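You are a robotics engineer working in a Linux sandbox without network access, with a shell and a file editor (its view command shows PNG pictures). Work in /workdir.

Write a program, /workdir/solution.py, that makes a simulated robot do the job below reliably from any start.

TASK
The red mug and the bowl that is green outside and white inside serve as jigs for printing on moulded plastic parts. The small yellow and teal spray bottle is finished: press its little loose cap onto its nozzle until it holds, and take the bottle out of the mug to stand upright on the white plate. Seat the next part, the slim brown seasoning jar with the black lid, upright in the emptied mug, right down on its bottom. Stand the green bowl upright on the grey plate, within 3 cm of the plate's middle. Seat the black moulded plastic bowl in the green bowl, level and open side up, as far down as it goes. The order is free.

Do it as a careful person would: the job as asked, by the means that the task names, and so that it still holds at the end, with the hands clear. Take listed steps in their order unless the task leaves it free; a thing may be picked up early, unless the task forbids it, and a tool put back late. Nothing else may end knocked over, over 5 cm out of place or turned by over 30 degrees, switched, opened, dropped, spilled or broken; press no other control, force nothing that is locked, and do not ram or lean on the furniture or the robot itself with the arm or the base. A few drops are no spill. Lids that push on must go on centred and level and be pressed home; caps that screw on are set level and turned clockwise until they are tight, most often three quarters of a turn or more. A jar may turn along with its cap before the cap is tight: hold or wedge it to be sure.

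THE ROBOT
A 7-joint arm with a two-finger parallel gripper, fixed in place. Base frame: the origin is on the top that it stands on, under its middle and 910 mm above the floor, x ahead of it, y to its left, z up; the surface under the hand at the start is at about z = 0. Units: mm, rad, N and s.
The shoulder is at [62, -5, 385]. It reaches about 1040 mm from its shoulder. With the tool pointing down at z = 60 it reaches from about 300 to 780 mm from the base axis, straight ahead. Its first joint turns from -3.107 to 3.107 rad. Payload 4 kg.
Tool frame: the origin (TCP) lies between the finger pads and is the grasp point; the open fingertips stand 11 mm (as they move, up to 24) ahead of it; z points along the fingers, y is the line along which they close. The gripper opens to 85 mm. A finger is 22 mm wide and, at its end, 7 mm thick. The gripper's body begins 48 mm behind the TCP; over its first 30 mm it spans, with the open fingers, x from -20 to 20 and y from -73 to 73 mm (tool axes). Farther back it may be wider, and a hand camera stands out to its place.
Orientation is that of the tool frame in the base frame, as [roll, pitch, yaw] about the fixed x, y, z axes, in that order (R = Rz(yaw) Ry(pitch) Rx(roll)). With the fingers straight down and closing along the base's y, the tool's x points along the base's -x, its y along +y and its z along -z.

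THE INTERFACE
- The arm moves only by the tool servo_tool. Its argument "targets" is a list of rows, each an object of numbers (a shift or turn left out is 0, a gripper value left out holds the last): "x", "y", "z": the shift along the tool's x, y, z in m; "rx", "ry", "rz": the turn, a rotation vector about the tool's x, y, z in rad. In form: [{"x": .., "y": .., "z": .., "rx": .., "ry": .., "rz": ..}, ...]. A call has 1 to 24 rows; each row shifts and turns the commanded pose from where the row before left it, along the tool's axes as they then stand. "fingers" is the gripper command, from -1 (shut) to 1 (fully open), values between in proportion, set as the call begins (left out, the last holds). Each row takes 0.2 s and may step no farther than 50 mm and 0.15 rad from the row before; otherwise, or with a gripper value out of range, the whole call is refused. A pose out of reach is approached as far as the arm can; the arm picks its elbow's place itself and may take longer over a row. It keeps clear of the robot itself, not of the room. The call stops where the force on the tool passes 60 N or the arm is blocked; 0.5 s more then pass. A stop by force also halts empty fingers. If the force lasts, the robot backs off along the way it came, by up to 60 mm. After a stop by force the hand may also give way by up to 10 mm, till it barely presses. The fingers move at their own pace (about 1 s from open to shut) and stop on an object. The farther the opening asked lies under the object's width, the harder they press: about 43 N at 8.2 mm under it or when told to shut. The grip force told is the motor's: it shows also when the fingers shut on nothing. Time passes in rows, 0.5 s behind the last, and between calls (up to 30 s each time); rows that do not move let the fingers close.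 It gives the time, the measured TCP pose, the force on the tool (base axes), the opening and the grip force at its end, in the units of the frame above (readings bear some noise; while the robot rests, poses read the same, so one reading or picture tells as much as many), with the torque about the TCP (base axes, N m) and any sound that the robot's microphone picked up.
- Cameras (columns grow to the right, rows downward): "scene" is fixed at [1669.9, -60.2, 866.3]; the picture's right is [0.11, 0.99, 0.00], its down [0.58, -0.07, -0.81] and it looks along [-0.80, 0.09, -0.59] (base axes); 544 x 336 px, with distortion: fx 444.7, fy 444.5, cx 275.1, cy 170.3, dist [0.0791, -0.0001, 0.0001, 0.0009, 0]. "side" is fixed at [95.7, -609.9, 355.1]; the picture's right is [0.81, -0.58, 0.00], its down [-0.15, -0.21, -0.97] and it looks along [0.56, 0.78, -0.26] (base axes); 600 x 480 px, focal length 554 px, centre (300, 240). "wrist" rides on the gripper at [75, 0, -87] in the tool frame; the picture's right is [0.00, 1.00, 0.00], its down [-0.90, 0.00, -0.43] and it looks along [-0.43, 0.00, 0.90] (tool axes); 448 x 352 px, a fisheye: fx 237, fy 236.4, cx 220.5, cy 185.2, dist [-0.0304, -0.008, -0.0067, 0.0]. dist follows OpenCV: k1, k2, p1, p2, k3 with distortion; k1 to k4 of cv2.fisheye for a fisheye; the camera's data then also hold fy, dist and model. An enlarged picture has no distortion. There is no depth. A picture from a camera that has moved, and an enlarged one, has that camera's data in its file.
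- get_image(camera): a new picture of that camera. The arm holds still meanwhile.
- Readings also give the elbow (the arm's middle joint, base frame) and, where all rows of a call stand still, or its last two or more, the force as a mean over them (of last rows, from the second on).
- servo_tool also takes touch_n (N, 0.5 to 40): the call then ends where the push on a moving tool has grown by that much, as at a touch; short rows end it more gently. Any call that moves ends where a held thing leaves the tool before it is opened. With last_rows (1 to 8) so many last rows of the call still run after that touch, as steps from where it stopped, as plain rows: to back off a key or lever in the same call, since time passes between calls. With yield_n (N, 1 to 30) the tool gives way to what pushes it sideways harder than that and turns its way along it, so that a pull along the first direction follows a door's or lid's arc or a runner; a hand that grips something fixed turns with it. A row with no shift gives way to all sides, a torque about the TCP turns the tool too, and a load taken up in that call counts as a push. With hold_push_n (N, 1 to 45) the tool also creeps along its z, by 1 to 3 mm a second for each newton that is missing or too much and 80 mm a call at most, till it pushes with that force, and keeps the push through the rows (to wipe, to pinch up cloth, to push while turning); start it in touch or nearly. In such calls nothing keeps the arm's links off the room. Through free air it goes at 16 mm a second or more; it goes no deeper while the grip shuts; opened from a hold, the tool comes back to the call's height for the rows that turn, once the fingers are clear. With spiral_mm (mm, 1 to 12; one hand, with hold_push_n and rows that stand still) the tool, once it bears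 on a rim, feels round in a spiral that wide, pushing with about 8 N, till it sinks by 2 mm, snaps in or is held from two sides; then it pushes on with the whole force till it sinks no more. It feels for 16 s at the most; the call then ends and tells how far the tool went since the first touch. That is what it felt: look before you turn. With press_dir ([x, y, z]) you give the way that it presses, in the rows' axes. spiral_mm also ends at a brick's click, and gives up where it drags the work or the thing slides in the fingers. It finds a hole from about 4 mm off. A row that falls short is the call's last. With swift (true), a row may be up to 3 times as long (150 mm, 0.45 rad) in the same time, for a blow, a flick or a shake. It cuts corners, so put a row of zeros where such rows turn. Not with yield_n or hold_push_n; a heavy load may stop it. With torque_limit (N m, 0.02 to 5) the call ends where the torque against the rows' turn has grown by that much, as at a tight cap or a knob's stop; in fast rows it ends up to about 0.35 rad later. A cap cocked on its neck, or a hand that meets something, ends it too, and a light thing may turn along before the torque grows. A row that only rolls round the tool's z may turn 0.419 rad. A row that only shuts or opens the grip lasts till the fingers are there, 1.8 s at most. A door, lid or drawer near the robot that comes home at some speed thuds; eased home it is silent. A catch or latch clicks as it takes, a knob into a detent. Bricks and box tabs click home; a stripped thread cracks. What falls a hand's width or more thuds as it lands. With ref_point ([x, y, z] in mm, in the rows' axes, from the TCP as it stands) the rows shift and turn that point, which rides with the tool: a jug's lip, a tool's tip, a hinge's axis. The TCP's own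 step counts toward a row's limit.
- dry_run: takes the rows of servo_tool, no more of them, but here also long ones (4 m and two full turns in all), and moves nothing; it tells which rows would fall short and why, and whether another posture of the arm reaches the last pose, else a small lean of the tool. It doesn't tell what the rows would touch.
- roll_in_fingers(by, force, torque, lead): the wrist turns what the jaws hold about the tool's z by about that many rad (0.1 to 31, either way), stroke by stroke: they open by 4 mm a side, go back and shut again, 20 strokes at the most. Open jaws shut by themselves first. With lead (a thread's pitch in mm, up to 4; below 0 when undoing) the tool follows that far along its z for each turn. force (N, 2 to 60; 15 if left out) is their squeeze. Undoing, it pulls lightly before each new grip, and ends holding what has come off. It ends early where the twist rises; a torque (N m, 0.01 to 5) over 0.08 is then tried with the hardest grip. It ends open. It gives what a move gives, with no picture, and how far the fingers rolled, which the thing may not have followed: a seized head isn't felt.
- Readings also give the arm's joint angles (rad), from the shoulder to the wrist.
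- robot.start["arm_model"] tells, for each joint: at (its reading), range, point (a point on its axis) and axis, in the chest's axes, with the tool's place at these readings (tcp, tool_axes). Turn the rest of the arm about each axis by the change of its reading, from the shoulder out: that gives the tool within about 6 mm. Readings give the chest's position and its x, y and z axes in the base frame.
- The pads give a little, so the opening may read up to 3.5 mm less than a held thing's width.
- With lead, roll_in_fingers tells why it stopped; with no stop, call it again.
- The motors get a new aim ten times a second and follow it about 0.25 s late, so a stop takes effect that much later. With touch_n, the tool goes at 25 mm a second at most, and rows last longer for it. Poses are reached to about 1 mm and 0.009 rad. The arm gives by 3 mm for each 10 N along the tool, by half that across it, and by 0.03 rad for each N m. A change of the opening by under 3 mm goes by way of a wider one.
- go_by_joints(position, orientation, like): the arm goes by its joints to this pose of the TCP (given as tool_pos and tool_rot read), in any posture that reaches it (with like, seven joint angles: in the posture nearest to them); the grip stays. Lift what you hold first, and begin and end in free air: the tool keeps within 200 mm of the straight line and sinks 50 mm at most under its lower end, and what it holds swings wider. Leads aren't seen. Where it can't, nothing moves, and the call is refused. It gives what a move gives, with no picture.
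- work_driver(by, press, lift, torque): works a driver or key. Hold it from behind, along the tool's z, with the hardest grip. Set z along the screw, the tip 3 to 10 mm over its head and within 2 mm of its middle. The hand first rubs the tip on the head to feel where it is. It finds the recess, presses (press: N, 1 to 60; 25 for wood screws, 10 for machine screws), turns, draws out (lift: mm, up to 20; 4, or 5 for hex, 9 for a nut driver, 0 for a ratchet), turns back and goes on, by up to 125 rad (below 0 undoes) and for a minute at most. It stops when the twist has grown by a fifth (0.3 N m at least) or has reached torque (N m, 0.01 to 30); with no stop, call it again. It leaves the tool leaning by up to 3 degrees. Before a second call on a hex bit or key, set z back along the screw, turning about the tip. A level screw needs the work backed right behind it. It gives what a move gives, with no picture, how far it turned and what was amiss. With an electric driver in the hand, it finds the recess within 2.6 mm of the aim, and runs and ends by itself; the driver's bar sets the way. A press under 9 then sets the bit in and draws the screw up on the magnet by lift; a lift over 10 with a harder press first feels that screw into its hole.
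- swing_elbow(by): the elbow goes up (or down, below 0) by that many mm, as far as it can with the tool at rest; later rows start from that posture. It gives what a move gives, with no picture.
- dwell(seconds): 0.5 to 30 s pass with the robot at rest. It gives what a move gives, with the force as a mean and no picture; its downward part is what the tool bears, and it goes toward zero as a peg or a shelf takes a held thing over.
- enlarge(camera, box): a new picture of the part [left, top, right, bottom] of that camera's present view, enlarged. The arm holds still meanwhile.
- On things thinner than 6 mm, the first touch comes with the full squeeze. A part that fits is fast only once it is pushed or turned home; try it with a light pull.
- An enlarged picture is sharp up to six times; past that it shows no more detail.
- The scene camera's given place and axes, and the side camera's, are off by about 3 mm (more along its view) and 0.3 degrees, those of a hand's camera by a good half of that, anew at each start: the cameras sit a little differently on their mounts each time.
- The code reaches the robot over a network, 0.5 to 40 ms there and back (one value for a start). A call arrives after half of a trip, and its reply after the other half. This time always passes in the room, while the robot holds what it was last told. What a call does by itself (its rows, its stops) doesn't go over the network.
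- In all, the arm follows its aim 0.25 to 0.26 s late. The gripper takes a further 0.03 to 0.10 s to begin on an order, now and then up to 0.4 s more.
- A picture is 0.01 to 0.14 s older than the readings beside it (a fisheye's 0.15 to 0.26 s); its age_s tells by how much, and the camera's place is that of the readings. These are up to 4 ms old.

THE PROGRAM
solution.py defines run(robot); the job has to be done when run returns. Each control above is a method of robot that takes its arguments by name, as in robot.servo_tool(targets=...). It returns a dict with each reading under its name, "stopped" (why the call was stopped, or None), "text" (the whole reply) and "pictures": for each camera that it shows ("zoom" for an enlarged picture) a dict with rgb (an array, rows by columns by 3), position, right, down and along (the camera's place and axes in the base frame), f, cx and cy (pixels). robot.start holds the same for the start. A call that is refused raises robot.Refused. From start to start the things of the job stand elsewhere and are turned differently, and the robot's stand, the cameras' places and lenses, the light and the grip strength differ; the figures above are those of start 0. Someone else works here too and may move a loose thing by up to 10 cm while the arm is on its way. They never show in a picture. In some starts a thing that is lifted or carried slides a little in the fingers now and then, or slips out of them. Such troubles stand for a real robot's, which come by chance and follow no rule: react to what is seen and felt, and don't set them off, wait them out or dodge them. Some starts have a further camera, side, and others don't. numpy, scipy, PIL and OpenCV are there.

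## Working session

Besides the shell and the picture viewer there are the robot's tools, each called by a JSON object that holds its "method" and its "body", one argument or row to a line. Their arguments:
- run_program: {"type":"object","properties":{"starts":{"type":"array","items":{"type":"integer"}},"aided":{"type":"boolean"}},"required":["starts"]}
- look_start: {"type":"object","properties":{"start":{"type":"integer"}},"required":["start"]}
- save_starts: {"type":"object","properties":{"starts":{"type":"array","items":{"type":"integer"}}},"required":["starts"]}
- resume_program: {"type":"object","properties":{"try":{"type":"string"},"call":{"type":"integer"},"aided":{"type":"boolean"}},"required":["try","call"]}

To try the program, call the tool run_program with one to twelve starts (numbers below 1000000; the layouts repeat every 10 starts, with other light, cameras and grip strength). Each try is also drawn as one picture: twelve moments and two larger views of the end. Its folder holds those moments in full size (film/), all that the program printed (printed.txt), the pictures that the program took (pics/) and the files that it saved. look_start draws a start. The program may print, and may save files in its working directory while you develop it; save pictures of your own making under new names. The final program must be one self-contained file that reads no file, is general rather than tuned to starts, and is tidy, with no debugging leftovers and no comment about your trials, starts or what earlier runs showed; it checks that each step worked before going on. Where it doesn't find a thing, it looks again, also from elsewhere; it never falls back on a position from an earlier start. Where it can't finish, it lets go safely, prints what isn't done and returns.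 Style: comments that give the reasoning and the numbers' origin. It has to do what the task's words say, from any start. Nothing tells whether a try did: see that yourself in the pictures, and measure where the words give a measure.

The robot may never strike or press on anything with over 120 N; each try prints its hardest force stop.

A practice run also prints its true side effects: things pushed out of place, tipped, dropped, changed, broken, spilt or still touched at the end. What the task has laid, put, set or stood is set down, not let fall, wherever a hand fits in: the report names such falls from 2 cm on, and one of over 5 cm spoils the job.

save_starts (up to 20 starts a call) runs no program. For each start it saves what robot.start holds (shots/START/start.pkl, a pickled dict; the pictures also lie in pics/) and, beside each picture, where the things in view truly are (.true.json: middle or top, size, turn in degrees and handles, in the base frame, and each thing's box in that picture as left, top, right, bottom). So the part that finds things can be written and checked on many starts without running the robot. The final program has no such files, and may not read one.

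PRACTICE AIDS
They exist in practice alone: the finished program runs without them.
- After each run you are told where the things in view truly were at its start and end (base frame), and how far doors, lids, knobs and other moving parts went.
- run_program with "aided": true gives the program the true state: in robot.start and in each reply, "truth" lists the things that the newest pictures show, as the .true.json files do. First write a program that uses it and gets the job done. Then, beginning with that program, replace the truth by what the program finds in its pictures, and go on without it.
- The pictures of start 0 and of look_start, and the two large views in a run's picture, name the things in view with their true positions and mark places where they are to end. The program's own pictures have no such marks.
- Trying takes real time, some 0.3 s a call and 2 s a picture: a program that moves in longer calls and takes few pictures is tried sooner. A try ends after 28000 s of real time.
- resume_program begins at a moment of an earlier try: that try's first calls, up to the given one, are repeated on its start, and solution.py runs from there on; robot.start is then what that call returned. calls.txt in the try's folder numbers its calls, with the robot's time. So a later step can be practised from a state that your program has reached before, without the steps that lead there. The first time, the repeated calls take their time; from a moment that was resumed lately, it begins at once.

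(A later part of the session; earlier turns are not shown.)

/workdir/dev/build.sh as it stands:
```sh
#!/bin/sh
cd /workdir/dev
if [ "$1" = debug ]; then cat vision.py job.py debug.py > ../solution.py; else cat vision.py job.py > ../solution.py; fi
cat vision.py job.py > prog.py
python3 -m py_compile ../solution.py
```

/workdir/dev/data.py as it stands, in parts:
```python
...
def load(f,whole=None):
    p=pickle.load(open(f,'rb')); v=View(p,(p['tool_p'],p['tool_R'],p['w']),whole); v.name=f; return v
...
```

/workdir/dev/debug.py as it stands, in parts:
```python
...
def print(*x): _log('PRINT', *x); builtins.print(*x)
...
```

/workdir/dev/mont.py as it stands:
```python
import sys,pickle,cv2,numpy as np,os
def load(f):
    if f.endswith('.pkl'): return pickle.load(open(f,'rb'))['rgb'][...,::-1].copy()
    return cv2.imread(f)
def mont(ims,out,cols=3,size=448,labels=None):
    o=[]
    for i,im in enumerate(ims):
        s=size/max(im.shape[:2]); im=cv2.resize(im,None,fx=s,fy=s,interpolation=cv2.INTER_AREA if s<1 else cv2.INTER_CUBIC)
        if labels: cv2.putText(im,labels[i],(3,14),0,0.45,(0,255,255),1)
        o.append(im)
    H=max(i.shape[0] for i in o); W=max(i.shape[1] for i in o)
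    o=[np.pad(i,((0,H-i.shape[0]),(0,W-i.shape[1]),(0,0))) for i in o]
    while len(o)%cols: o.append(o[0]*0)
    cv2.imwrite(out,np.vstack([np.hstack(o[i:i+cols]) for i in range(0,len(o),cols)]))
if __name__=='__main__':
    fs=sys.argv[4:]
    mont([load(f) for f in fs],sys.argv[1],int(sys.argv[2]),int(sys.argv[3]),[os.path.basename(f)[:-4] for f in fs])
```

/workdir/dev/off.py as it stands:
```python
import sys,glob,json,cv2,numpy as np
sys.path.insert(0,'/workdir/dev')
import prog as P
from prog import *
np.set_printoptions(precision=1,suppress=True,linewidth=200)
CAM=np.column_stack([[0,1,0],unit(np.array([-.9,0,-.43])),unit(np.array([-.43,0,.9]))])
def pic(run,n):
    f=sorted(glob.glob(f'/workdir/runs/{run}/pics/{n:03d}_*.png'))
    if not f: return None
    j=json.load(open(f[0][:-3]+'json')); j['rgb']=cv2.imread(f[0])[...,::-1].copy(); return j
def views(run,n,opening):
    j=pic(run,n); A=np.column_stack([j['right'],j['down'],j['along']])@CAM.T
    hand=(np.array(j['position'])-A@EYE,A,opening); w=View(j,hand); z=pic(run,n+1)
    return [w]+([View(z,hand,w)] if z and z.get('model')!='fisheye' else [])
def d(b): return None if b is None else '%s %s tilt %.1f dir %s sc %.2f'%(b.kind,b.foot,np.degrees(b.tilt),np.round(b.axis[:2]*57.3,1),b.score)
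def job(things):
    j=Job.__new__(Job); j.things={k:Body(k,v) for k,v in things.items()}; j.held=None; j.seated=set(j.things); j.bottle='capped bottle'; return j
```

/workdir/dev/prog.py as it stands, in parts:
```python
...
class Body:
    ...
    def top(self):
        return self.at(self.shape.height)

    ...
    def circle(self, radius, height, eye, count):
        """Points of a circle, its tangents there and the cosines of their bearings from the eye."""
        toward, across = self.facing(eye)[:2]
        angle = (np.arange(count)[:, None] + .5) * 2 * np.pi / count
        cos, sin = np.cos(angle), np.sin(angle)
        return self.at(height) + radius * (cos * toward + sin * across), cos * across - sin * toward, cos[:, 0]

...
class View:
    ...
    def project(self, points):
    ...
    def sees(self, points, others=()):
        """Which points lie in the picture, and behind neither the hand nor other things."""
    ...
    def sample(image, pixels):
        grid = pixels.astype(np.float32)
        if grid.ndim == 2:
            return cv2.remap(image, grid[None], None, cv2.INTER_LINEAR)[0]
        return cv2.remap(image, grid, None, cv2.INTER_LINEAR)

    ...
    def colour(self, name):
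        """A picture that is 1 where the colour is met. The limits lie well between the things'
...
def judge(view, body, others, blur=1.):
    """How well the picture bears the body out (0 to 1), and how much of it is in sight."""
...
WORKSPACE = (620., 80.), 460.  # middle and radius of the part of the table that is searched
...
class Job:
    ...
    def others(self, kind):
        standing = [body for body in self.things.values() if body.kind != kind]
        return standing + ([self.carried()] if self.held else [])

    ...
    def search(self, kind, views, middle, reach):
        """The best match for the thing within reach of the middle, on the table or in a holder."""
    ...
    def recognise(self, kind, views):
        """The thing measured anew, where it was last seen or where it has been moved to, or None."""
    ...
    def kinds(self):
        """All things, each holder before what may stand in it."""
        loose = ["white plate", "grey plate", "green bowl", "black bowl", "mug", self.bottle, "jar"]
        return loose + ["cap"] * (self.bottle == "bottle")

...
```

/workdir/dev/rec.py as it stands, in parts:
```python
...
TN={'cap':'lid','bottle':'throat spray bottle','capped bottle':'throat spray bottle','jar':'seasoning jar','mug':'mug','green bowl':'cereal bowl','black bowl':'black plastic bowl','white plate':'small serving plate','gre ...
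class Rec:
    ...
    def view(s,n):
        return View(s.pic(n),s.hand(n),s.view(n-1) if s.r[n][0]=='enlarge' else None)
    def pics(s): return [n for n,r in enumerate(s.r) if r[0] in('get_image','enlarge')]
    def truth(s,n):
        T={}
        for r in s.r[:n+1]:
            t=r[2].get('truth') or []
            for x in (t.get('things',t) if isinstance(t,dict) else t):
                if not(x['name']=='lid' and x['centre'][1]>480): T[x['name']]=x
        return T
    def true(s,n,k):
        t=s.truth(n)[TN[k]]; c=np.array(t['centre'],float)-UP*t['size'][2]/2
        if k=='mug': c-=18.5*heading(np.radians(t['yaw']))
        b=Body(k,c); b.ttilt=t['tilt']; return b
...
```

```bash
cd /workdir; cat dev/sheet.py | head -30; ls runs/036_start220/pics | grep png | tr '\n' ' '; sed -n 100,150p runs/036_start220/calls.txt | grep -v dwell | tr '\n' ';'
```

```text
import sys,glob,cv2,numpy as np
run=sys.argv[1]; ims=[]
for n in sys.argv[2:]:
    f=sorted(glob.glob(f'runs/{run}/pics/{int(n):03d}_*.png'))[0]
    im=cv2.resize(cv2.imread(f),(448,352)); cv2.putText(im,n,(5,25),0,.9,(0,255,255),2); ims.append(im)
while len(ims)%3: ims.append(np.zeros_like(ims[0]))
cv2.imwrite('dev/sheet.png',np.vstack([np.hstack(ims[i:i+3]) for i in range(0,len(ims),3)]))
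000_scene.png 000_side.png 000_wrist.png 005_wrist.png 009_wrist.png 016_wrist.png 019_wrist.png 020_zoom.png 025_wrist.png 030_wrist.png 031_zoom.png 036_wrist.png 037_zoom.png 053_wrist.png 054_zoom.png 059_wrist.png 063_wrist.png 064_zoom.png 069_wrist.png 075_wrist.png 076_zoom.png 081_wrist.png 091_wrist.png 092_zoom.png 098_wrist.png 101_wrist.png 102_zoom.png 107_wrist.png 113_wrist.png 114_zoom.png 117_wrist.png 118_zoom.png 123_wrist.png 132_wrist.png 133_zoom.png 139_wrist.png 144_wrist.png 147_wrist.png 152_wrist.png 163_wrist.png 168_wrist.png 171_wrist.png 177_wrist.png 180_wrist.png 185_wrist.png 196_wrist.png 199_wrist.png 204_wrist.png 207_wrist.png 208_zoom.png 213_wrist.png 218_wrist.png 222_wrist.png 228_wrist.png 236_wrist.png 237_zoom.png 243_wrist.png 246_wrist.png 250_wrist.png 256_wrist.png 260_wrist.png 264_wrist.png 270_wrist.png 275_wrist.png 276_zoom.png 280_wrist.png 283_wrist.png 100 137.4 s servo_tool;101 138.2 s servo_tool;103 139.3 s get_image;104 140.4 s servo_tool;105 144.6 s servo_tool;106 147.6 s servo_tool;107 148.6 s servo_tool;108 149.7 s servo_tool;109 150.7 s servo_tool;111 151.7 s get_image;112 151.8 s enlarge;113 154.5 s servo_tool;114 156.3 s servo_tool;115 157.8 s servo_tool;117 158.9 s get_image;118 165.1 s servo_tool;119 166.6 s servo_tool;121 167.7 s get_image;122 171.1 s servo_tool;124 172.2 s get_image;125 175.5 s servo_tool;126 177.3 s servo_tool;128 178.3 s get_image;129 179.3 s servo_tool;130 180.5 s servo_tool;131 181.4 s servo_tool;132 182.6 s servo_tool;133 183.7 s servo_tool;134 185.7 s servo_tool;135 189.7 s servo_tool;136 190.4 s servo_tool;138 191.4 s get_image;139 196.3 s servo_tool;140 197.0 s servo_tool;142 198.1 s get_image;143 201.9 s servo_tool;145 203.0 s get_image;146 208.0 s servo_tool;147 209.4 s servo_tool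;148 210.1 s servo_tool;150 211.1 s get_image;
```

```bash
cd /workdir; python3 dev/sheet.py 036_start220 5 9 139 144 147 152 163 168 171 177 180 185
```

```text
(no output)
```

View /workdir/dev/sheet.png

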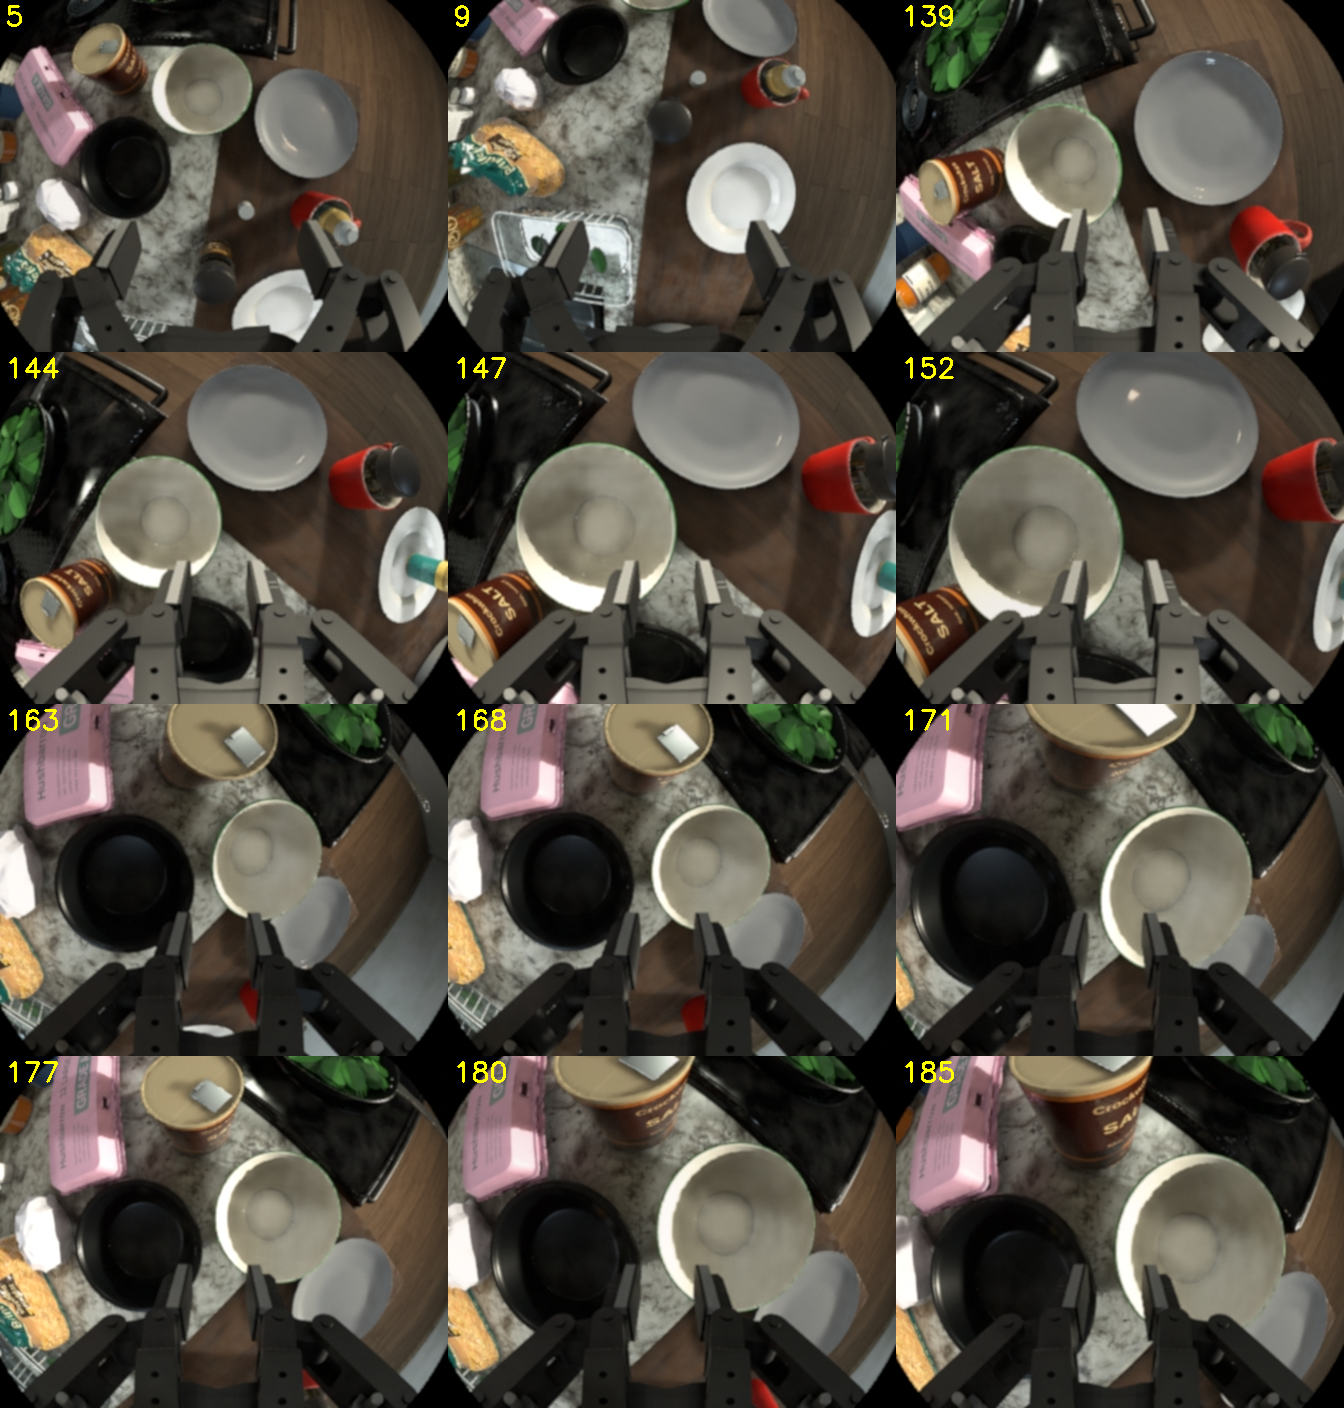

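```bash
cd /workdir; cat > dev/t220.py <<'E'
from off import *
run='036_start220'
j=job({}); j.bottle='bottle'
V=views(run,5,85)+views(run,9,85)
for k in j.kinds():
    b=j.search(k,V,*WORKSPACE); print(d(b)); j.things[k]=b
for n,op,busy in ((16,50,'cap'),(63,58,'bottle'),(98,85,'jar'),(139,36,'green bowl')):
    if not pic(run,n): continue
    v=views(run,n,op)[:1]
    old=j.things['black bowl']
    print(n,'share',judge(v[0],old,j.others('black bowl')), d(j.recognise('black bowl',v)))
for n in (59,69,75,81,91,101,107,113,117,123,132):
    v=views(run,n,50)[:1]
    old=j.things['black bowl']
    s=judge(v[0],old,j.others('black bowl'))
    print(n,np.round(s,2), d(j.recognise('black bowl',v)) if s[1]>.6 else '')
E
cd dev; python3 t220.py
```

```text
white plate [463.  -71.6   0. ] tilt 0.0 dir [0. 0.] sc 0.98
grey plate [840.6 -37.3   0. ] tilt 0.0 dir [0. 0.] sc 0.93
green bowl [850.2 151.6   0. ] tilt 0.0 dir [0. 0.] sc 0.89
black bowl [711.4 261.3   0. ] tilt 0.0 dir [0. 0.] sc 0.85
mug [679.9 -68.8   0. ] tilt 0.0 dir [0. 0.] sc 0.73
bottle [680.4 -68.6   7. ] tilt 0.0 dir [0. 0.] sc 0.67
jar [580.5  89.3   0. ] tilt 0.0 dir [0. 0.] sc 0.58
cap [670.4  52.    0. ] tilt 0.0 dir [0. 0.] sc 0.86
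16 share (np.float64(0.8234942270324364), np.float64(0.48936170212765956)) black bowl [710.8 258.3   0. ] tilt 0.0 dir [0. 0.] sc 0.85
63 share (np.float64(0.6807607637790091), np.float64(0.7583333333333333)) black bowl [711.9 262.9   0. ] tilt 0.0 dir [0. 0.] sc 0.69
98 share (np.float64(0.8078742883831602), np.float64(0.5425531914893617)) black bowl [712.4 260.8   0. ] tilt 0.0 dir [0. 0.] sc 0.80
139 share (np.float64(0.6681693995750774), np.float64(0.16666666666666666)) black bowl [842.3 131.5  39.3] tilt 17.4 dir [ 1.5 17.1] sc 0.61
59 [0.7 0.8] black bowl [712.1 263.3   0. ] tilt 0.0 dir [0. 0.] sc 0.69
69 [0.7 0.6] 
75 [0.7 1. ] black bowl [711.9 263.1   0. ] tilt 0.0 dir [0. 0.] sc 0.72
81 [0. 0.] 
91 [0.6 0.1] 
101 [0.9 0.4] 
107 [0.8 0.4] 
113 [0.8 0.6] black bowl [711.9 260.9   0. ] tilt 0.0 dir [0. 0.] sc 0.82
117 [0.7 0.8] black bowl [712.7 262.7   0. ] tilt 0.0 dir [0. 0.] sc 0.66
123 [0.7 0.8] black bowl [711.7 262.6   0. ] tilt 0.0 dir [0. 0.] sc 0.71
132 [0.7 0.6] black bowl [712. 263.   0.] tilt 0.0 dir [0. 0.] sc 0.67
```

```bash
cd /workdir
cat dev/debug.py; cat dev/rec.py; ls -d runs/03[1-5]* | wc -l; sh dev/build.sh debug
```

```text
# ---- development harness (not part of the final program) ----
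import builtins, pickle, time, traceback, functools
np.set_printoptions(precision=1, suppress=True, linewidth=220)
_TN = {'cap': 'lid', 'bottle': 'throat spray bottle', 'capped bottle': 'throat spray bottle', 'jar': 'seasoning jar', 'mug': 'mug', 'green bowl': 'cereal bowl', 'black bowl': 'black plastic bowl', 'white plate': 'small serving plate', 'grey plate': 'side plate'}
_T = {}; _D = [0]; _N = [0]; _J = [None]; _REC = []
def _log(*x):
    with open(globals().get('_LOG', 'log.txt'), 'a') as f: builtins.print('%3d ' % _N[0] + '  ' * _D[0] + ' '.join(str(i) for i in x), file=f)
def _true(kind):
    t = _T.get(_TN[kind])
    if not t: return None
    c = np.array(t['centre'], float); y = np.radians(t['yaw'])
    if kind == 'mug': c -= 18.5 * heading(y)
    return c, t['size'][2] / 2, t['tilt']
def _desc(b):
    if not isinstance(b, Body): return repr(np.round(b, 2) if isinstance(b, (float, np.ndarray)) else b)
    s = '<%s %s tilt %.1f sc %.2f' % (b.kind, b.foot, np.degrees(b.tilt), b.score); t = _true(b.kind)
    if t: s += ' ERR %s ttilt %s' % (b.at(t[1]) - t[0], t[2])
    return s + '>'
class _Robot:
    def __init__(s, r): s.r = r; s.start = r.start; s.Refused = r.Refused; s.take('start', {}, r.start)
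    def take(s, name, kw, rep):
        _REC.append((name, kw, {k: ({c: {a: b for a, b in p.items() if a != 'rgb'} for c, p in v.items()} if k == 'pictures' else v) for k, v in rep.items()}))
        t = rep.get('truth')
        if t is not None:
            for x in (t.get('things', t) if isinstance(t, dict) else t):
                if x['name'] == 'lid' and x['centre'][1] > 480: continue
                o = _T.get(x['name']); j = _J[0]; h = j and j.held and _TN[j.held.kind]
                if o and x['name'] in _TN.values() and x['name'] != h and 'flip' not in x['name'] and not (x['name'] == 'lid' and h == _TN['bottle']) and np.linalg.norm(np.subtract(o['centre'], x['centre'])) > 3.5:
                    _log('!!! MOVED', x['name'], o['centre'], x['centre'], x.get('tilt'))
                _T[x['name']] = x
                if h == x['name'] and 'tool_pos' in rep:
                    ih = (np.array(x['centre']) - rep['tool_pos']) @ Rotation.from_euler('xyz', rep['tool_rot']).as_matrix(); old = _T.get('ih')
                    if old and old[0] is j.origin and np.linalg.norm(old[1] - ih) > 3.4: _log('!!! SLID', h, old[1], '->', ih, 'tilt', x['tilt'], 'at', x['centre'])
                    _T['ih'] = (j.origin, ih)
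    def __getattr__(s, name):
        def call(**kw):
            rep = getattr(s.r, name)(**kw); _N[0] += 1; s.take(name, kw, rep)
            if name == 'servo_tool' or name == 'dwell' and kw['seconds'] > .6:
                heard = [l for l in rep['text'].split('\n') if l.startswith('heard')]
                _log('.', name[:5], len(kw.get('targets', [])), {k: np.round(v, 2).tolist() for k, v in kw.items() if k != 'targets'} or '', np.array(rep['tool_pos']), 'F', rep['ft_force'], 'T', rep['torque'], 'w', rep['gripper_width'], (rep['stopped'] or '')[:60], heard or '')
            return rep
        return call
def _wrap(cls, name, after=None):
    fn = getattr(cls, name)
    @functools.wraps(fn)
    def w(self, *a, **k):
        args = [_desc(x) for x in a if not (isinstance(x, list) and x and isinstance(x[0], View)) and not (isinstance(x, np.ndarray) and x.ndim == 2) and not isinstance(x, (Grip, tuple))]
        if after is None: _log(name, *args)
        _D[0] += 1
        try: r = fn(self, *a, **k)
        except Exception as e:
            _D[0] -= 1; _log(name, 'RAISES', repr(e)); raise
        _D[0] -= 1
        if after is not None: _log(name, *args, '->', after(self, r, *a))
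        elif r is not None: _log(name, '->', _desc(r))
        return r
    setattr(cls, name, w)
for _n in ('survey', 'approach', 'pick', 'bring_over', 'set_down', 'transfer', 'feel_onto_nozzle', 'cap_bottle', 'take_stock', 'put_back', 'inspect', 'set_aside'):
    if hasattr(Job, _n): _wrap(Job, _n)
for _n in ('recognise', 'search', 'measure'):
    if hasattr(Job, _n): _wrap(Job, _n, lambda s, r, *a: _desc(r))
_hold = Job.hold
def _h(s, b): s.hs = b.score; _hold(s, b)
Job.hold = _h
_wrap(Job, 'measure_held', lambda s, r, *a: '%s hs %.2f inhand %s axis %s' % (_desc(s.carried()), s.hs, s.held.foot, np.degrees(s.held.axis[:2])))
_wrap(Job, 'true_up_camera', lambda s, r, *a: '%s mount %s inhand %s' % (_desc(s.carried()), s.arm.mount_error, s.held.foot))
_wrap(Job, 'plan_grip', lambda s, r, *a: str(r))
def print(*x): _log('PRINT', *x); builtins.print(*x)
def run(robot):
    _T.clear(); _REC.clear(); _N[0] = 0; _D[0] = 0; t = time.process_time()
    job = _J[0] = Job(_Robot(robot))
    try: job.run()
    except Exception: _log(traceback.format_exc()); builtins.print('EXC', traceback.format_exc()[-300:])
    _log('END cpu %.0f' % (time.process_time() - t), [(k, _true(k)) for k in _TN if _true(k)])
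    if '_LOG' not in globals(): pickle.dump(_REC, open('rec.pkl', 'wb'))
from prog import *
import pickle,glob,os,sys
from mont import mont
np.set_printoptions(precision=1,suppress=True,linewidth=200)
TN={'cap':'lid','bottle':'throat spray bottle','capped bottle':'throat spray bottle','jar':'seasoning jar','mug':'mug','green bowl':'cereal bowl','black bowl':'black plastic bowl','white plate':'small serving plate','grey plate':'side plate'}
class Rec:
    def __init__(s,d):
        s.d=d if '/' in d else glob.glob('/workdir/runs/*'+d)[-1]; s.r=pickle.load(open(s.d+'/rec.pkl','rb'))
    def hand(s,n):
        while 'tool_pos' not in s.r[n][2]: n-=1
        r=s.r[n][2]; return np.array(r['tool_pos']),Rotation.from_euler('xyz',r['tool_rot']).as_matrix(),r['gripper_width']
    def pic(s,n):
        (c,p),=s.r[n][2]['pictures'].items(); p=dict(p); p['rgb']=cv2.imread(sorted(f for f in glob.glob(s.d+'/pics/*.png') if '/000_' not in f)[s.pics().index(n)])[...,::-1].copy(); return p
    def view(s,n):
        return View(s.pic(n),s.hand(n),s.view(n-1) if s.r[n][0]=='enlarge' else None)
    def pics(s): return [n for n,r in enumerate(s.r) if r[0] in('get_image','enlarge')]
    def truth(s,n):
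        T={}
        for r in s.r[:n+1]:
            t=r[2].get('truth') or []
            for x in (t.get('things',t) if isinstance(t,dict) else t):
                if not(x['name']=='lid' and x['centre'][1]>480): T[x['name']]=x
        return T
    def true(s,n,k):
        t=s.truth(n)[TN[k]]; c=np.array(t['centre'],float)-UP*t['size'][2]/2
        if k=='mug': c-=18.5*heading(np.radians(t['yaw']))
        b=Body(k,c); b.ttilt=t['tilt']; return b
def draw(v,bodies,others=(),s=2,gamma=.7,crop=True):
    im=cv2.resize((255*(v.camera['rgb'][...,::-1]/255)**gamma).astype(np.uint8),None,fx=s,fy=s,interpolation=cv2.INTER_CUBIC); P=[]
    for b,c in zip(bodies,[(255,0,255),(0,255,0),(0,128,255),(255,128,0)]*3):
        for p in visible_outline(v,b,[o for o in others if o.kind!=b.kind])[1]:
            cv2.circle(im,tuple(np.round(((p+.5)*s-.5)*8).astype(int)),10,c,-1,cv2.LINE_AA,3); P.append(p*s)
    if crop and P:
        x0,y0=np.maximum(np.min(P,0).astype(int)-50,0); x1,y1=np.max(P,0).astype(int)+50; im=im[y0:y1,x0:x1]
    return im
40
```

{"method": "run_program", "body": {
  "starts": [220],
  "aided": true
}}

```text
start 220: the program ran to its end; ended at 258 s after 208 calls; force stops 0; side effects: none; picture: runs/037_start220/film.png
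truly, at the start (base frame, mm): throat spray bottle middle [680.0, -70.0, 83.0], turned 0.0 degrees; small serving plate middle [464.0, -74.0, 13.0], turned 4.0 degrees; seasoning jar middle [582.0, 88.0, 63.0], turned 87.0 degrees; mug middle [680.0, -88.0, 48.0], turned -90.0 degrees; cereal bowl middle [850.0, 150.0, 34.0], turned 0.0 degrees; side plate middle [840.0, -40.0, 10.0], turned 0.0 degrees; black plastic bowl middle [712.0, 257.0, 30.0], turned 0.0 degrees; seasoning jar flip lid middle [582.0, 88.0, 130.0], turned to -0.0 degrees (shut 0.0, open 150.0); clear salad tub middle [310.0, 267.0, 43.0], turned 95.0 degrees; spinach leaf middle [340.0, 263.0, 8.0], turned 90.0 degrees; spinach leaf middle [278.0, 196.0, 9.0], turned 21.0 degrees; bag of shredded cheese middle [494.0, 388.0, 54.0]
truly, at the end (base frame, mm): throat spray bottle middle [464.0, -73.0, 82.0], turned 0.0 degrees; small serving plate middle [464.0, -74.0, 13.0], turned 4.0 degrees; seasoning jar middle [683.0, -68.0, 70.0], turned 67.0 degrees; mug middle [680.0, -88.0, 48.0], turned -90.0 degrees; cereal bowl middle [839.0, -39.0, 40.0], turned -52.0 degrees; side plate middle [840.0, -40.0, 10.0], turned 0.0 degrees; black plastic bowl middle [839.0, -39.0, 64.0], turned -59.0 degrees; lid middle [464.0, -73.0, 166.0], turned -120.0 degrees; seasoning jar flip lid middle [683.0, -68.0, 137.0], turned to -0.0 degrees (shut 0.0, open 150.0); spinach leaf middle [340.0, 263.0, 8.0], turned 90.0 degrees; clear salad tub middle [310.0, 267.0, 43.0], turned 95.0 degrees; spinach leaf middle [278.0, 196.0, 9.0], turned 21.0 degrees; bag of shredded cheese middle [494.0, 388.0, 54.0]; crumpled clear bag middle [628.0, 387.0, 41.0]
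truly, parts that move: seasoning jar flip lid turns from 0 (shut) to 150 (open) degrees: -0 at the start, -0 to 0.1 on the way, -0 at the end; salt canister spout turns from 0 (shut) to 60 (open) degrees: -0 at the start, -0 to -0 on the way, -0 at the end; egg carton lid turns from 0 (shut) to 165 (open) degrees: 6.9 at the start, 6.9 to 6.9 on the way, 6.9 at the end
```

```bash
cd /workdir; cp dev/sol_036.py solution.py; sed -n 1,118p runs/036_start220/calls.txt | grep -v dwell | awk '{printf "%s:%s:%s ",$1,$2,substr($4,1,3)}'; echo; grep -n "black" runs/037_start220/log.txt | head -20 | cut -c1-220
```

```text
1:7.7:go_ 2:9.5:ser 4:10.5:get 5:12.8:ser 7:13.8:get 9:34.3:ser 10:35.6:ser 12:36.7:get 13:39.1:ser 15:40.2:get 16:40.2:enl 17:41.2:ser 18:43.1:ser 20:44.2:get 21:45.1:ser 22:46.5:ser 24:47.5:get 25:47.5:enl 26:49.6:ser 27:54.2:ser 29:55.3:get 30:55.3:enl 31:56.6:ser 32:58.9:ser 33:59.6:ser 34:63.4:ser 35:67.4:ser 36:68.9:ser 38:73.7:ser 39:75.4:ser 40:76.3:ser 41:77.3:ser 43:78.3:get 44:78.4:enl 45:80.2:ser 46:81.5:ser 48:82.6:get 49:86.8:ser 51:87.8:get 52:87.9:enl 53:88.9:ser 54:91.9:ser 56:93.0:get 57:93.9:ser 58:95.2:ser 59:96.7:ser 61:97.7:get 62:97.8:enl 63:101.1:ser 64:102.2:ser 66:103.3:get 67:104.6:ser 68:105.4:ser 69:106.8:ser 70:109.4:ser 71:110.3:ser 72:111.4:ser 73:112.4:ser 75:113.4:get 76:113.5:enl 77:116.2:ser 78:117.0:ser 79:118.1:ser 81:119.2:get 82:121.0:ser 84:122.0:get 85:122.1:enl 86:123.1:ser 87:125.5:ser 89:126.5:get 90:127.4:ser 91:129.3:ser 92:130.7:ser 94:131.8:get 95:131.8:enl 96:134.2:ser 98:135.3:get 99:135.3:enl 100:137.4:ser 101:138.2:ser 103:139.3:get 104:140.4:ser 105:144.6:ser 106:147.6:ser 107:148.6:ser 108:149.7:ser 109:150.7:ser 111:151.7:get 112:151.8:enl 113:154.5:ser 114:156.3:ser 115:157.8:ser 117:158.9:get 118:165.1:ser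 
2:  1   survey ['white plate', 'grey plate', 'green bowl', 'black bowl', 'mug', 'bottle', 'jar', 'cap']
8:  7     search 'black bowl' np.float64(460.0) -> <black bowl [711.4 261.2   0. ] tilt 0.0 sc 0.85 ERR [-0.6  4.2 -0.5] ttilt 0>
81: 58         measure <black bowl [711.4 261.2   0. ] tilt 0.0 sc 0.85 ERR [-0.6  4.2 -0.5] ttilt 0> -> <black bowl [710.5 260.1   0. ] tilt 0.0 sc 0.67 ERR [-1.5  3.1 -0.5] ttilt 0>
82: 58         search 'black bowl' array([710.5, 260.1,   0. ]) np.float64(125.0) -> <black bowl [851.5 146.6  28.5] tilt 0.0 sc 0.70 ERR [ 139.5 -110.4   28. ] ttilt 0>
83: 58       recognise 'black bowl' -> <black bowl [710.5 260.1   0. ] tilt 0.0 sc 0.67 ERR [-1.5  3.1 -0.5] ttilt 0>
146:110       measure <black bowl [711.4 261.2   0. ] tilt 0.0 sc 0.85 ERR [-0.6  4.2 -0.5] ttilt 0> -> <black bowl [710.8 259.4   0. ] tilt 0.0 sc 0.69 ERR [-1.2  2.4 -0.5] ttilt 0>
147:110       search 'black bowl' array([710.8, 259.4,   0. ]) np.float64(125.0) -> <black bowl [710.8 259.4   0. ] tilt 0.0 sc 0.69 ERR [-1.2  2.4 -0.5] ttilt 0>
148:110     recognise 'black bowl' -> <black bowl [710.8 259.4   0. ] tilt 0.0 sc 0.69 ERR [-1.2  2.4 -0.5] ttilt 0>
212:164 transfer 'black bowl' 'green bowl'
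213:164   pick <black bowl [839.9 -40.7  34.5] tilt 0.0 sc 0.00 ERR [ 127.9 -297.7   34. ] ttilt 0>
214:164     plan_grip <black bowl [711.4 261.2   0. ] tilt 0.0 sc 0.85 ERR [-0.6  4.2 -0.5] ttilt 0> <black bowl [839.9 -40.7  34.5] tilt 0.0 sc 0.00 ERR [ 127.9 -297.7   34. ] ttilt 0> None -> (array([-0.9, -0.3,  0. ])
215:164     approach 'black bowl'
219:169         measure <black bowl [711.4 261.2   0. ] tilt 0.0 sc 0.85 ERR [-0.6  4.2 -0.5] ttilt 0> -> <black bowl [712.2 255.8   0. ] tilt 0.0 sc 0.80 ERR [ 0.2 -1.2 -0.5] ttilt 0>
220:169       recognise 'black bowl' -> <black bowl [712.2 255.8   0. ] tilt 0.0 sc 0.80 ERR [ 0.2 -1.2 -0.5] ttilt 0>
222:172         measure <black bowl [712.2 255.8   0. ] tilt 0.0 sc 0.80 ERR [ 0.2 -1.2 -0.5] ttilt 0> -> <black bowl [712.6 255.7   0. ] tilt 0.0 sc 0.73 ERR [ 0.6 -1.3 -0.5] ttilt 0>
223:172       recognise 'black bowl' -> <black bowl [712.6 255.7   0. ] tilt 0.0 sc 0.73 ERR [ 0.6 -1.3 -0.5] ttilt 0>
226:176       measure <black bowl [712.6 255.7   0. ] tilt 0.0 sc 0.73 ERR [ 0.6 -1.3 -0.5] ttilt 0> -> <black bowl [712.6 255.8   0. ] tilt 0.0 sc 0.71 ERR [ 0.6 -1.2 -0.5] ttilt 0>
231:181   measure_held -> <black bowl [712.7 258.5 126.6] tilt 0.3 sc 0.00 ERR [ 3.9  0.6 -3.9] ttilt 1> hs 0.89 inhand [ 1.4 52.5 93.7] axis [ 0.1 18. ]
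235:185     measure_held -> <black bowl [ 757.  -140.   179.9] tilt 0.5 sc 0.00 ERR [ 0.8 -2.9 -2.6] ttilt 1> hs 0.90 inhand [ 1.1 51.7 93. ] axis [ 0.1 18. ]
240:189     measure_held -> <black bowl [838.8 -38.1  88.7] tilt 0.4 sc 0.00 ERR [ 1.8 -3.3 -2.8] ttilt 2> hs 0.88 inhand [ 1.2 51.8 93.2] axis [ 0.1 18. ]
```

```bash
cd /workdir/dev; ls -d ../runs/0[23]*/ | xargs -I{} sh -c 'test -f {}rec.pkl && echo {}' | sed 's/.*runs.//;s/_.*//' | uniq -c | tr '\n' ' '; cat > tp.py <<'E'
from rec import *
import re,multiprocessing as mp
def work(d):
    R=Rec(d); out=[]
    for n in R.pics():
        if R.r[n][0]!='get_image': continue
        T=R.truth(n); cur=R.r[n][2].get('truth') or []
        cur={x['name'] for x in (cur.get('things',cur) if isinstance(cur,dict) else cur)}
        v=None
        for k,h,rs,col in (('black bowl',58.5,(45,65),'black'),('grey plate',20.5,(70,90),'grey')):
            if TN[k] not in cur: continue
            b=R.true(n,k)
            if b.ttilt>4: continue
            v=v or R.view(n)
            oth=[R.true(n,o) for o in ('black bowl','green bowl','mug','jar','capped bottle') if o!=k and TN[o] in T]
            sh=[]
            for r in rs:
                ring=b.circle(r,h,v.eye,40)[0]; ring=ring[v.sees(ring,oth)]
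                sh.append(v.sample(v.colour(col),v.project(ring)).mean() if len(ring)>=6 else np.nan)
            out.append((d.split('/')[-1],n,k,v.eye[2]-b.top[2],judge(v,b,oth)[1],*sh))
    return out
if __name__=='__main__':
    ds=[os.path.dirname(f) for f in sorted(glob.glob('/workdir/runs/0[23]*/rec.pkl'))]
    ds=[d for d in ds if d.split('/')[-1][:3] in ('035','037','034','032','031','022','021','020')]
    with mp.Pool(2) as p: O=sum(p.map(work,ds),[])
    pickle.dump(O,open('tp.pkl','wb'))
    for k in ('black bowl','grey plate'):
        for lo,hi in ((0,150),(150,300),(300,900)):
            A=np.array([o[5:] for o in O if o[2]==k and lo<=o[3]<hi and o[4]>.25],float)
            if len(A): print(k,lo,hi,len(A),'\n',np.round(np.nanpercentile(A,[0,1,3,10,25,50],axis=0).T*100))
E
timeout 550 python3 tp.py 2>&1 | tail -30
```

```text
     10 020       8 021       8 022       4 028       4 029       8 030      10 031       6 032       8 033       6 034      10 035       1 037 black bowl 0 150 907 
 [[ 54.  67.  78.  88.  96. 100.]
 [ 29.  58.  77.  89.  96. 100.]]
black bowl 150 300 1253 
 [[  0.  61.  77.  84.  89.  95.]
 [  8.  64.  74.  86.  93. 100.]]
black bowl 300 900 530 
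 [[ 73.  77.  80.  86.  92. 100.]
 [ 70.  76.  83.  90.  94.  99.]]
grey plate 0 150 67 
 [[ 73.  81.  87. 100. 100. 100.]
 [ 22.  25.  29.  48.  91. 100.]]
grey plate 150 300 1189 
 [[  0.  52.  82. 100. 100. 100.]
 [  0.  46.  68.  94. 100. 100.]]
grey plate 300 900 1017 
 [[  0.  29.  85. 100. 100. 100.]
 [  0.  51.  71.  96. 100. 100.]]
```

```bash
cd /workdir/dev; cat > tp2.py <<'E'
from rec import *
O=pickle.load(open('tp.pkl','rb'))
for k in ('black bowl','grey plate'):
    L=[o for o in O if o[2]==k and o[3]<300 and o[4]>.2 and np.nanmin([o[5],o[6],1])<.62]
    print(k,len(L))
    seen={}; 
    for o in L: seen.setdefault(o[0],[]).append(o)
    ims=[]
    for d,l in list(seen.items())[:12]:
        o=min(l,key=lambda o:np.nanmin(o[5:])); R=Rec('/workdir/runs/'+d); v=R.view(o[1]); b=R.true(o[1],k)
        im=(255*(v.camera['rgb'][...,::-1]/255)**.8).astype(np.uint8).copy(); T=R.truth(o[1])
        oth=[R.true(o[1],x) for x in ('black bowl','green bowl','mug','jar','capped bottle') if x!=k and TN[x] in T]
        for r in ((45,65) if k[0]=='b' else (70,90)):
            ring=b.circle(r,58.5 if k[0]=='b' else 20.5,v.eye,40)[0]; ring=ring[v.sees(ring,oth)]
            if not len(ring): continue
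            px=v.project(ring); m=v.sample(v.colour(k.split()[0]),px)
            for p,mm in zip(px,m): cv2.circle(im,tuple(np.round(p).astype(int)),2,(0,255,0) if mm>.5 else (0,0,255),-1)
        cv2.putText(im,'%s %d n=%d %.2f %.2f'%(d,o[1],len(l),o[5],o[6]),(5,20),0,.55,(0,255,255),2); ims.append(cv2.resize(im,(400,314)))
    while len(ims)%4: ims.append(np.zeros_like(ims[0]))
    cv2.imwrite(k[0]+'_out.png',np.vstack([np.hstack(ims[i:i+4]) for i in range(0,len(ims),4)]))
E
python3 tp2.py 2>&1 | tail
```

```text
black bowl 41
grey plate 45
```

View /workdir/dev/b_out.png

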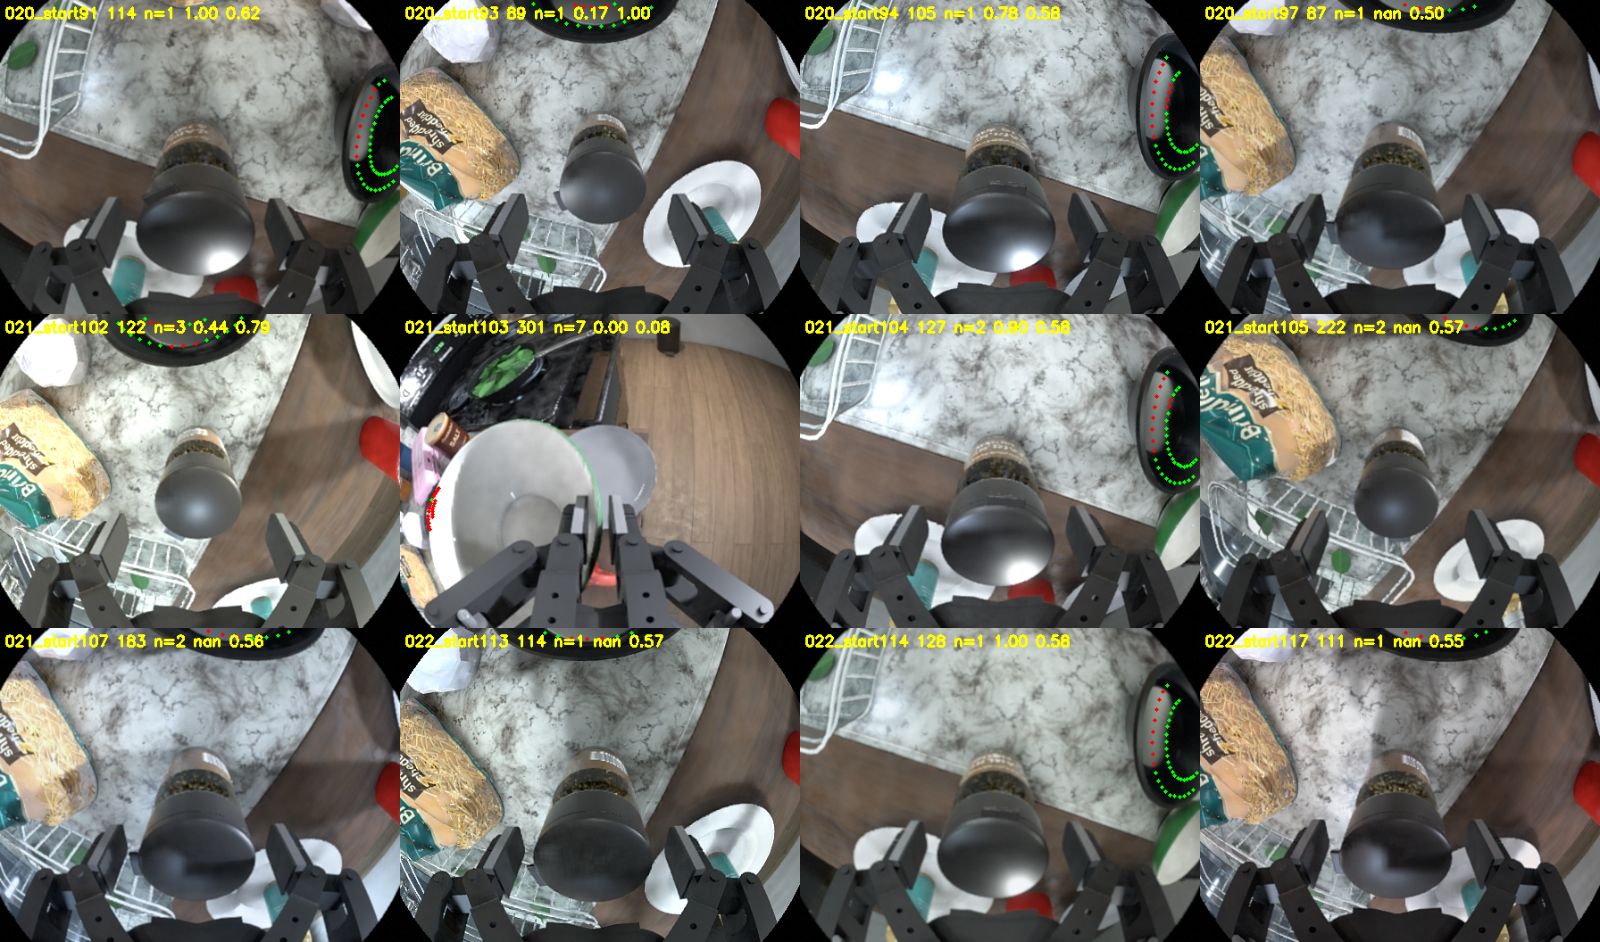

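View /workdir/dev/g_out.png

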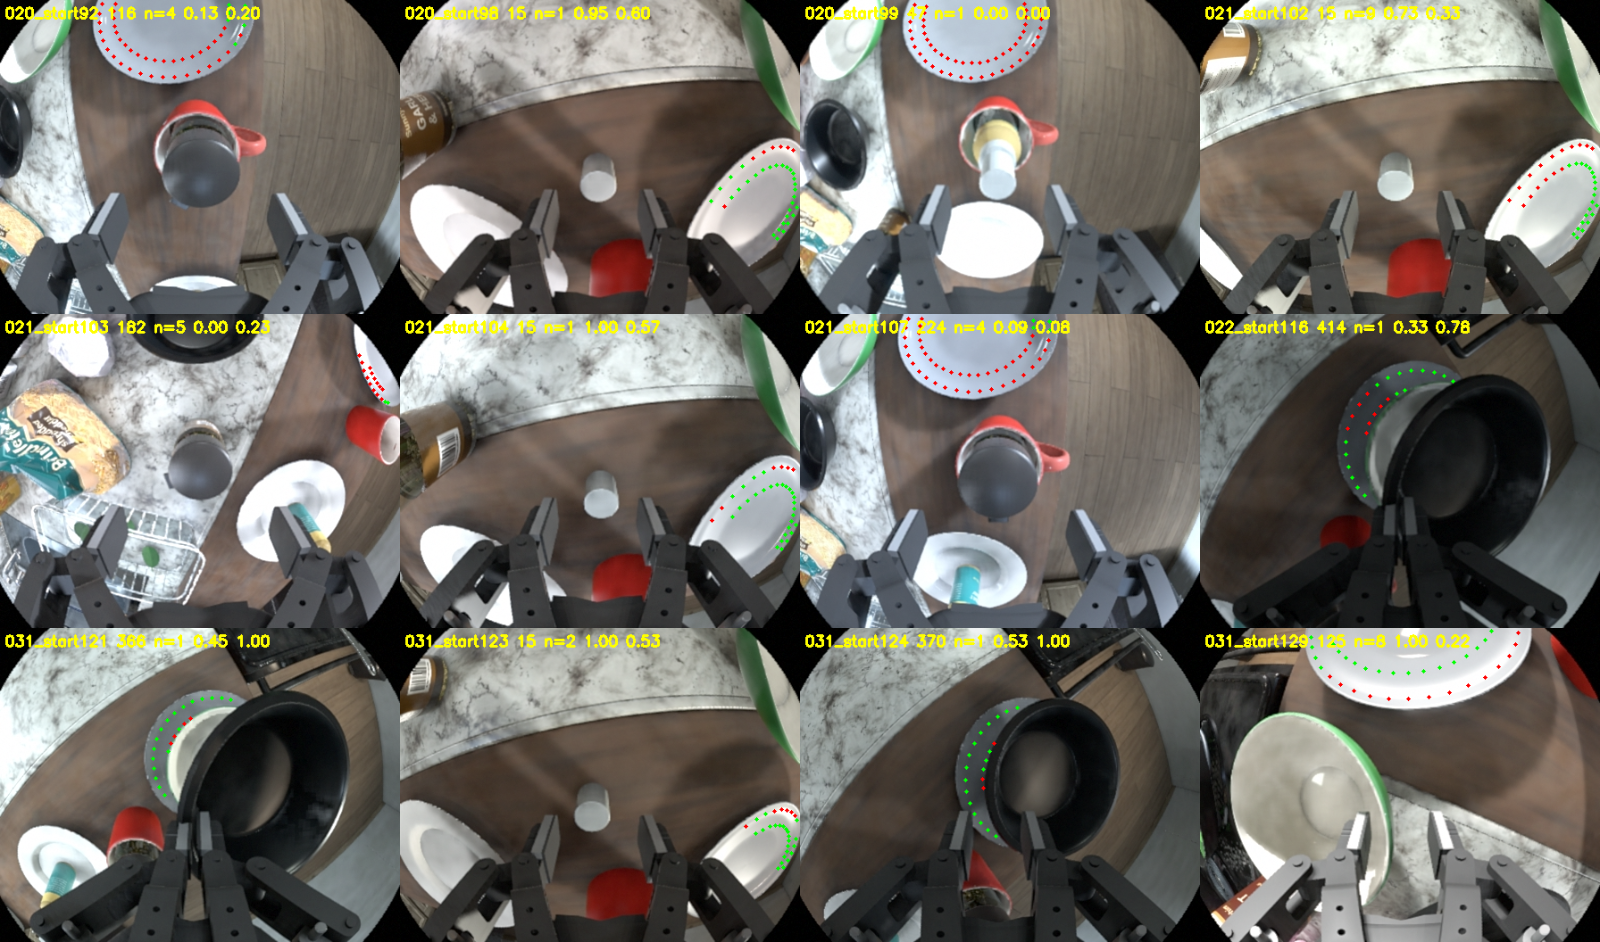

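```bash
cd /workdir/dev; cat > tp3.py <<'E'
from rec import *
import multiprocessing as mp
def work(d):
    R=Rec(d); out=[]
    for n in R.pics():
        if R.r[n][0]!='get_image': continue
        T=R.truth(n); cur=R.r[n][2].get('truth') or []
        cur={x['name'] for x in (cur.get('things',cur) if isinstance(cur,dict) else cur)}
        v=None
        for k,h,rs in (('black bowl',58.5,(45,65)),('grey plate',20.5,(70,90)),('white plate',25,(80,100)),('green bowl',67,(20,65))):
            if TN[k] not in cur: continue
            b=R.true(n,k)
            if b.ttilt>4: continue
            v=v or R.view(n)
            oth=[R.true(n,o) for o in ('black bowl','green bowl','mug','jar','capped bottle') if o!=k and TN[o] in T]
            share=judge(v,b,oth)[1]
            if share<.25: continue
            lab=cv2.GaussianBlur(v.lab,(0,0),.6)
            for r in rs:
                ring=b.circle(r,h,v.eye,40)[0]; ring=ring[v.sees(ring,oth)]
                if len(ring)>=6: out.append((d.split('/')[-1],n,k,r,share,v.sample(lab,v.project(ring))))
    return out
if __name__=='__main__':
    ds=[os.path.dirname(f) for f in sorted(glob.glob('/workdir/runs/0[23]*/rec.pkl'))]
    ds=[d for d in ds if d.split('/')[-1][:3] in ('035','037','034','032','031','022','021','020')]
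    with mp.Pool(2) as p: O=sum(p.map(work,ds),[])
    pickle.dump(O,open('tp3.pkl','wb'))
    for k in ('black bowl','grey plate','white plate','green bowl'):
        A=np.array([np.median(o[5],axis=0) for o in O if o[2]==k]); print(k,len(A)); print(np.percentile(A,[0,.5,2,10,50,90,98,99.5,100],axis=0).T)
E
timeout 570 python3 tp3.py 2>&1 | tail -30
```

```text
black bowl 5110
[[ 0.3  0.6  0.8  1.3  3.6  7.2 11.2 17.3 99.8]
 [-1.2 -0.6 -0.5 -0.3 -0.1  0.1  0.2  0.3  0.5]
 [-6.3 -3.6 -2.2 -1.2 -0.4  0.1  0.6  0.9  1.7]]
grey plate 4370
[[  9.9  17.7  21.3  28.7  50.1  65.9  78.3  85.1  99.5]
 [ -8.   -1.3  -0.6  -0.    0.4   1.    1.3   1.6   2.1]
 [-20.6 -14.3  -7.7  -5.4  -3.2  -1.4  -0.2   0.5   3.4]]
white plate 2856
[[ 17.9  56.8  61.8  71.8  86.4  98.6  99.7  99.8  99.9]
 [ -7.2  -2.5  -1.4  -0.2   0.6   1.5   2.8   3.7   4.3]
 [-15.3  -6.6  -5.6  -4.1  -1.9   0.6   3.1   4.2   7. ]]
green bowl 3225
[[ 1.8 31.9 39.8 49.8 66.  82.4 90.8 97.8 99.3]
 [-7.2 -3.2 -1.5 -0.7  0.1  0.7  1.   1.3  3.2]
 [-9.7 -4.5 -0.9  0.9  3.6  6.4  8.4  9.1 11.8]]
```

```bash
cd /workdir; python3 - <<'E'
import glob,re,numpy as np,collections
C=collections.defaultdict(list)
for f in sorted(glob.glob('runs/0[23]*/log.txt')):
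    for l in open(f):
        m=re.search(r"(search|recognise) '([a-z ]+)'.*-> <[a-z ]+\[(.*?)\] tilt (\S+) sc (\S+) ERR \[(.*?)\] ttilt (\d+)",l)
        if m:
            e=np.array(m[6].split(),float)
            if np.hypot(*e[:2])>25: C[m[1],m[2]].append((f[5:-8],l.split()[0],float(m[5]),int(np.hypot(*e[:2]))))
for k,v in C.items(): print(k,len(v),sorted(v,key=lambda x:-x[2])[:7])
E
```

```text
('search', 'green bowl') 3 [('033_start149', '192', 0.78, 34), ('021_start101', '614', 0.71, 115), ('029_start208', '353', 0.66, 27)]
('recognise', 'green bowl') 26 [('021_start101', '627', 0.92, 123), ('021_start101', '812', 0.92, 127), ('021_start101', '828', 0.81, 128), ('021_start101', '685', 0.79, 130), ('033_start149', '192', 0.78, 34), ('021_start101', '749', 0.77, 128), ('021_start101', '766', 0.77, 127)]
('search', 'cap') 2 [('021_start102', '73', 0.67, 338), ('021_start102', '49', 0.64, 339)]
('recognise', 'cap') 4 [('021_start102', '73', 0.67, 338), ('021_start102', '81', 0.61, 339), ('021_start102', '65', 0.57, 339), ('021_start102', '57', 0.55, 337)]
('search', 'black bowl') 2 [('037_start220', '58', 0.7, 177), ('021_start104', '447', 0.66, 27)]
('search', 'jar') 1 [('033_start144', '218', 0.63, 226)]
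```

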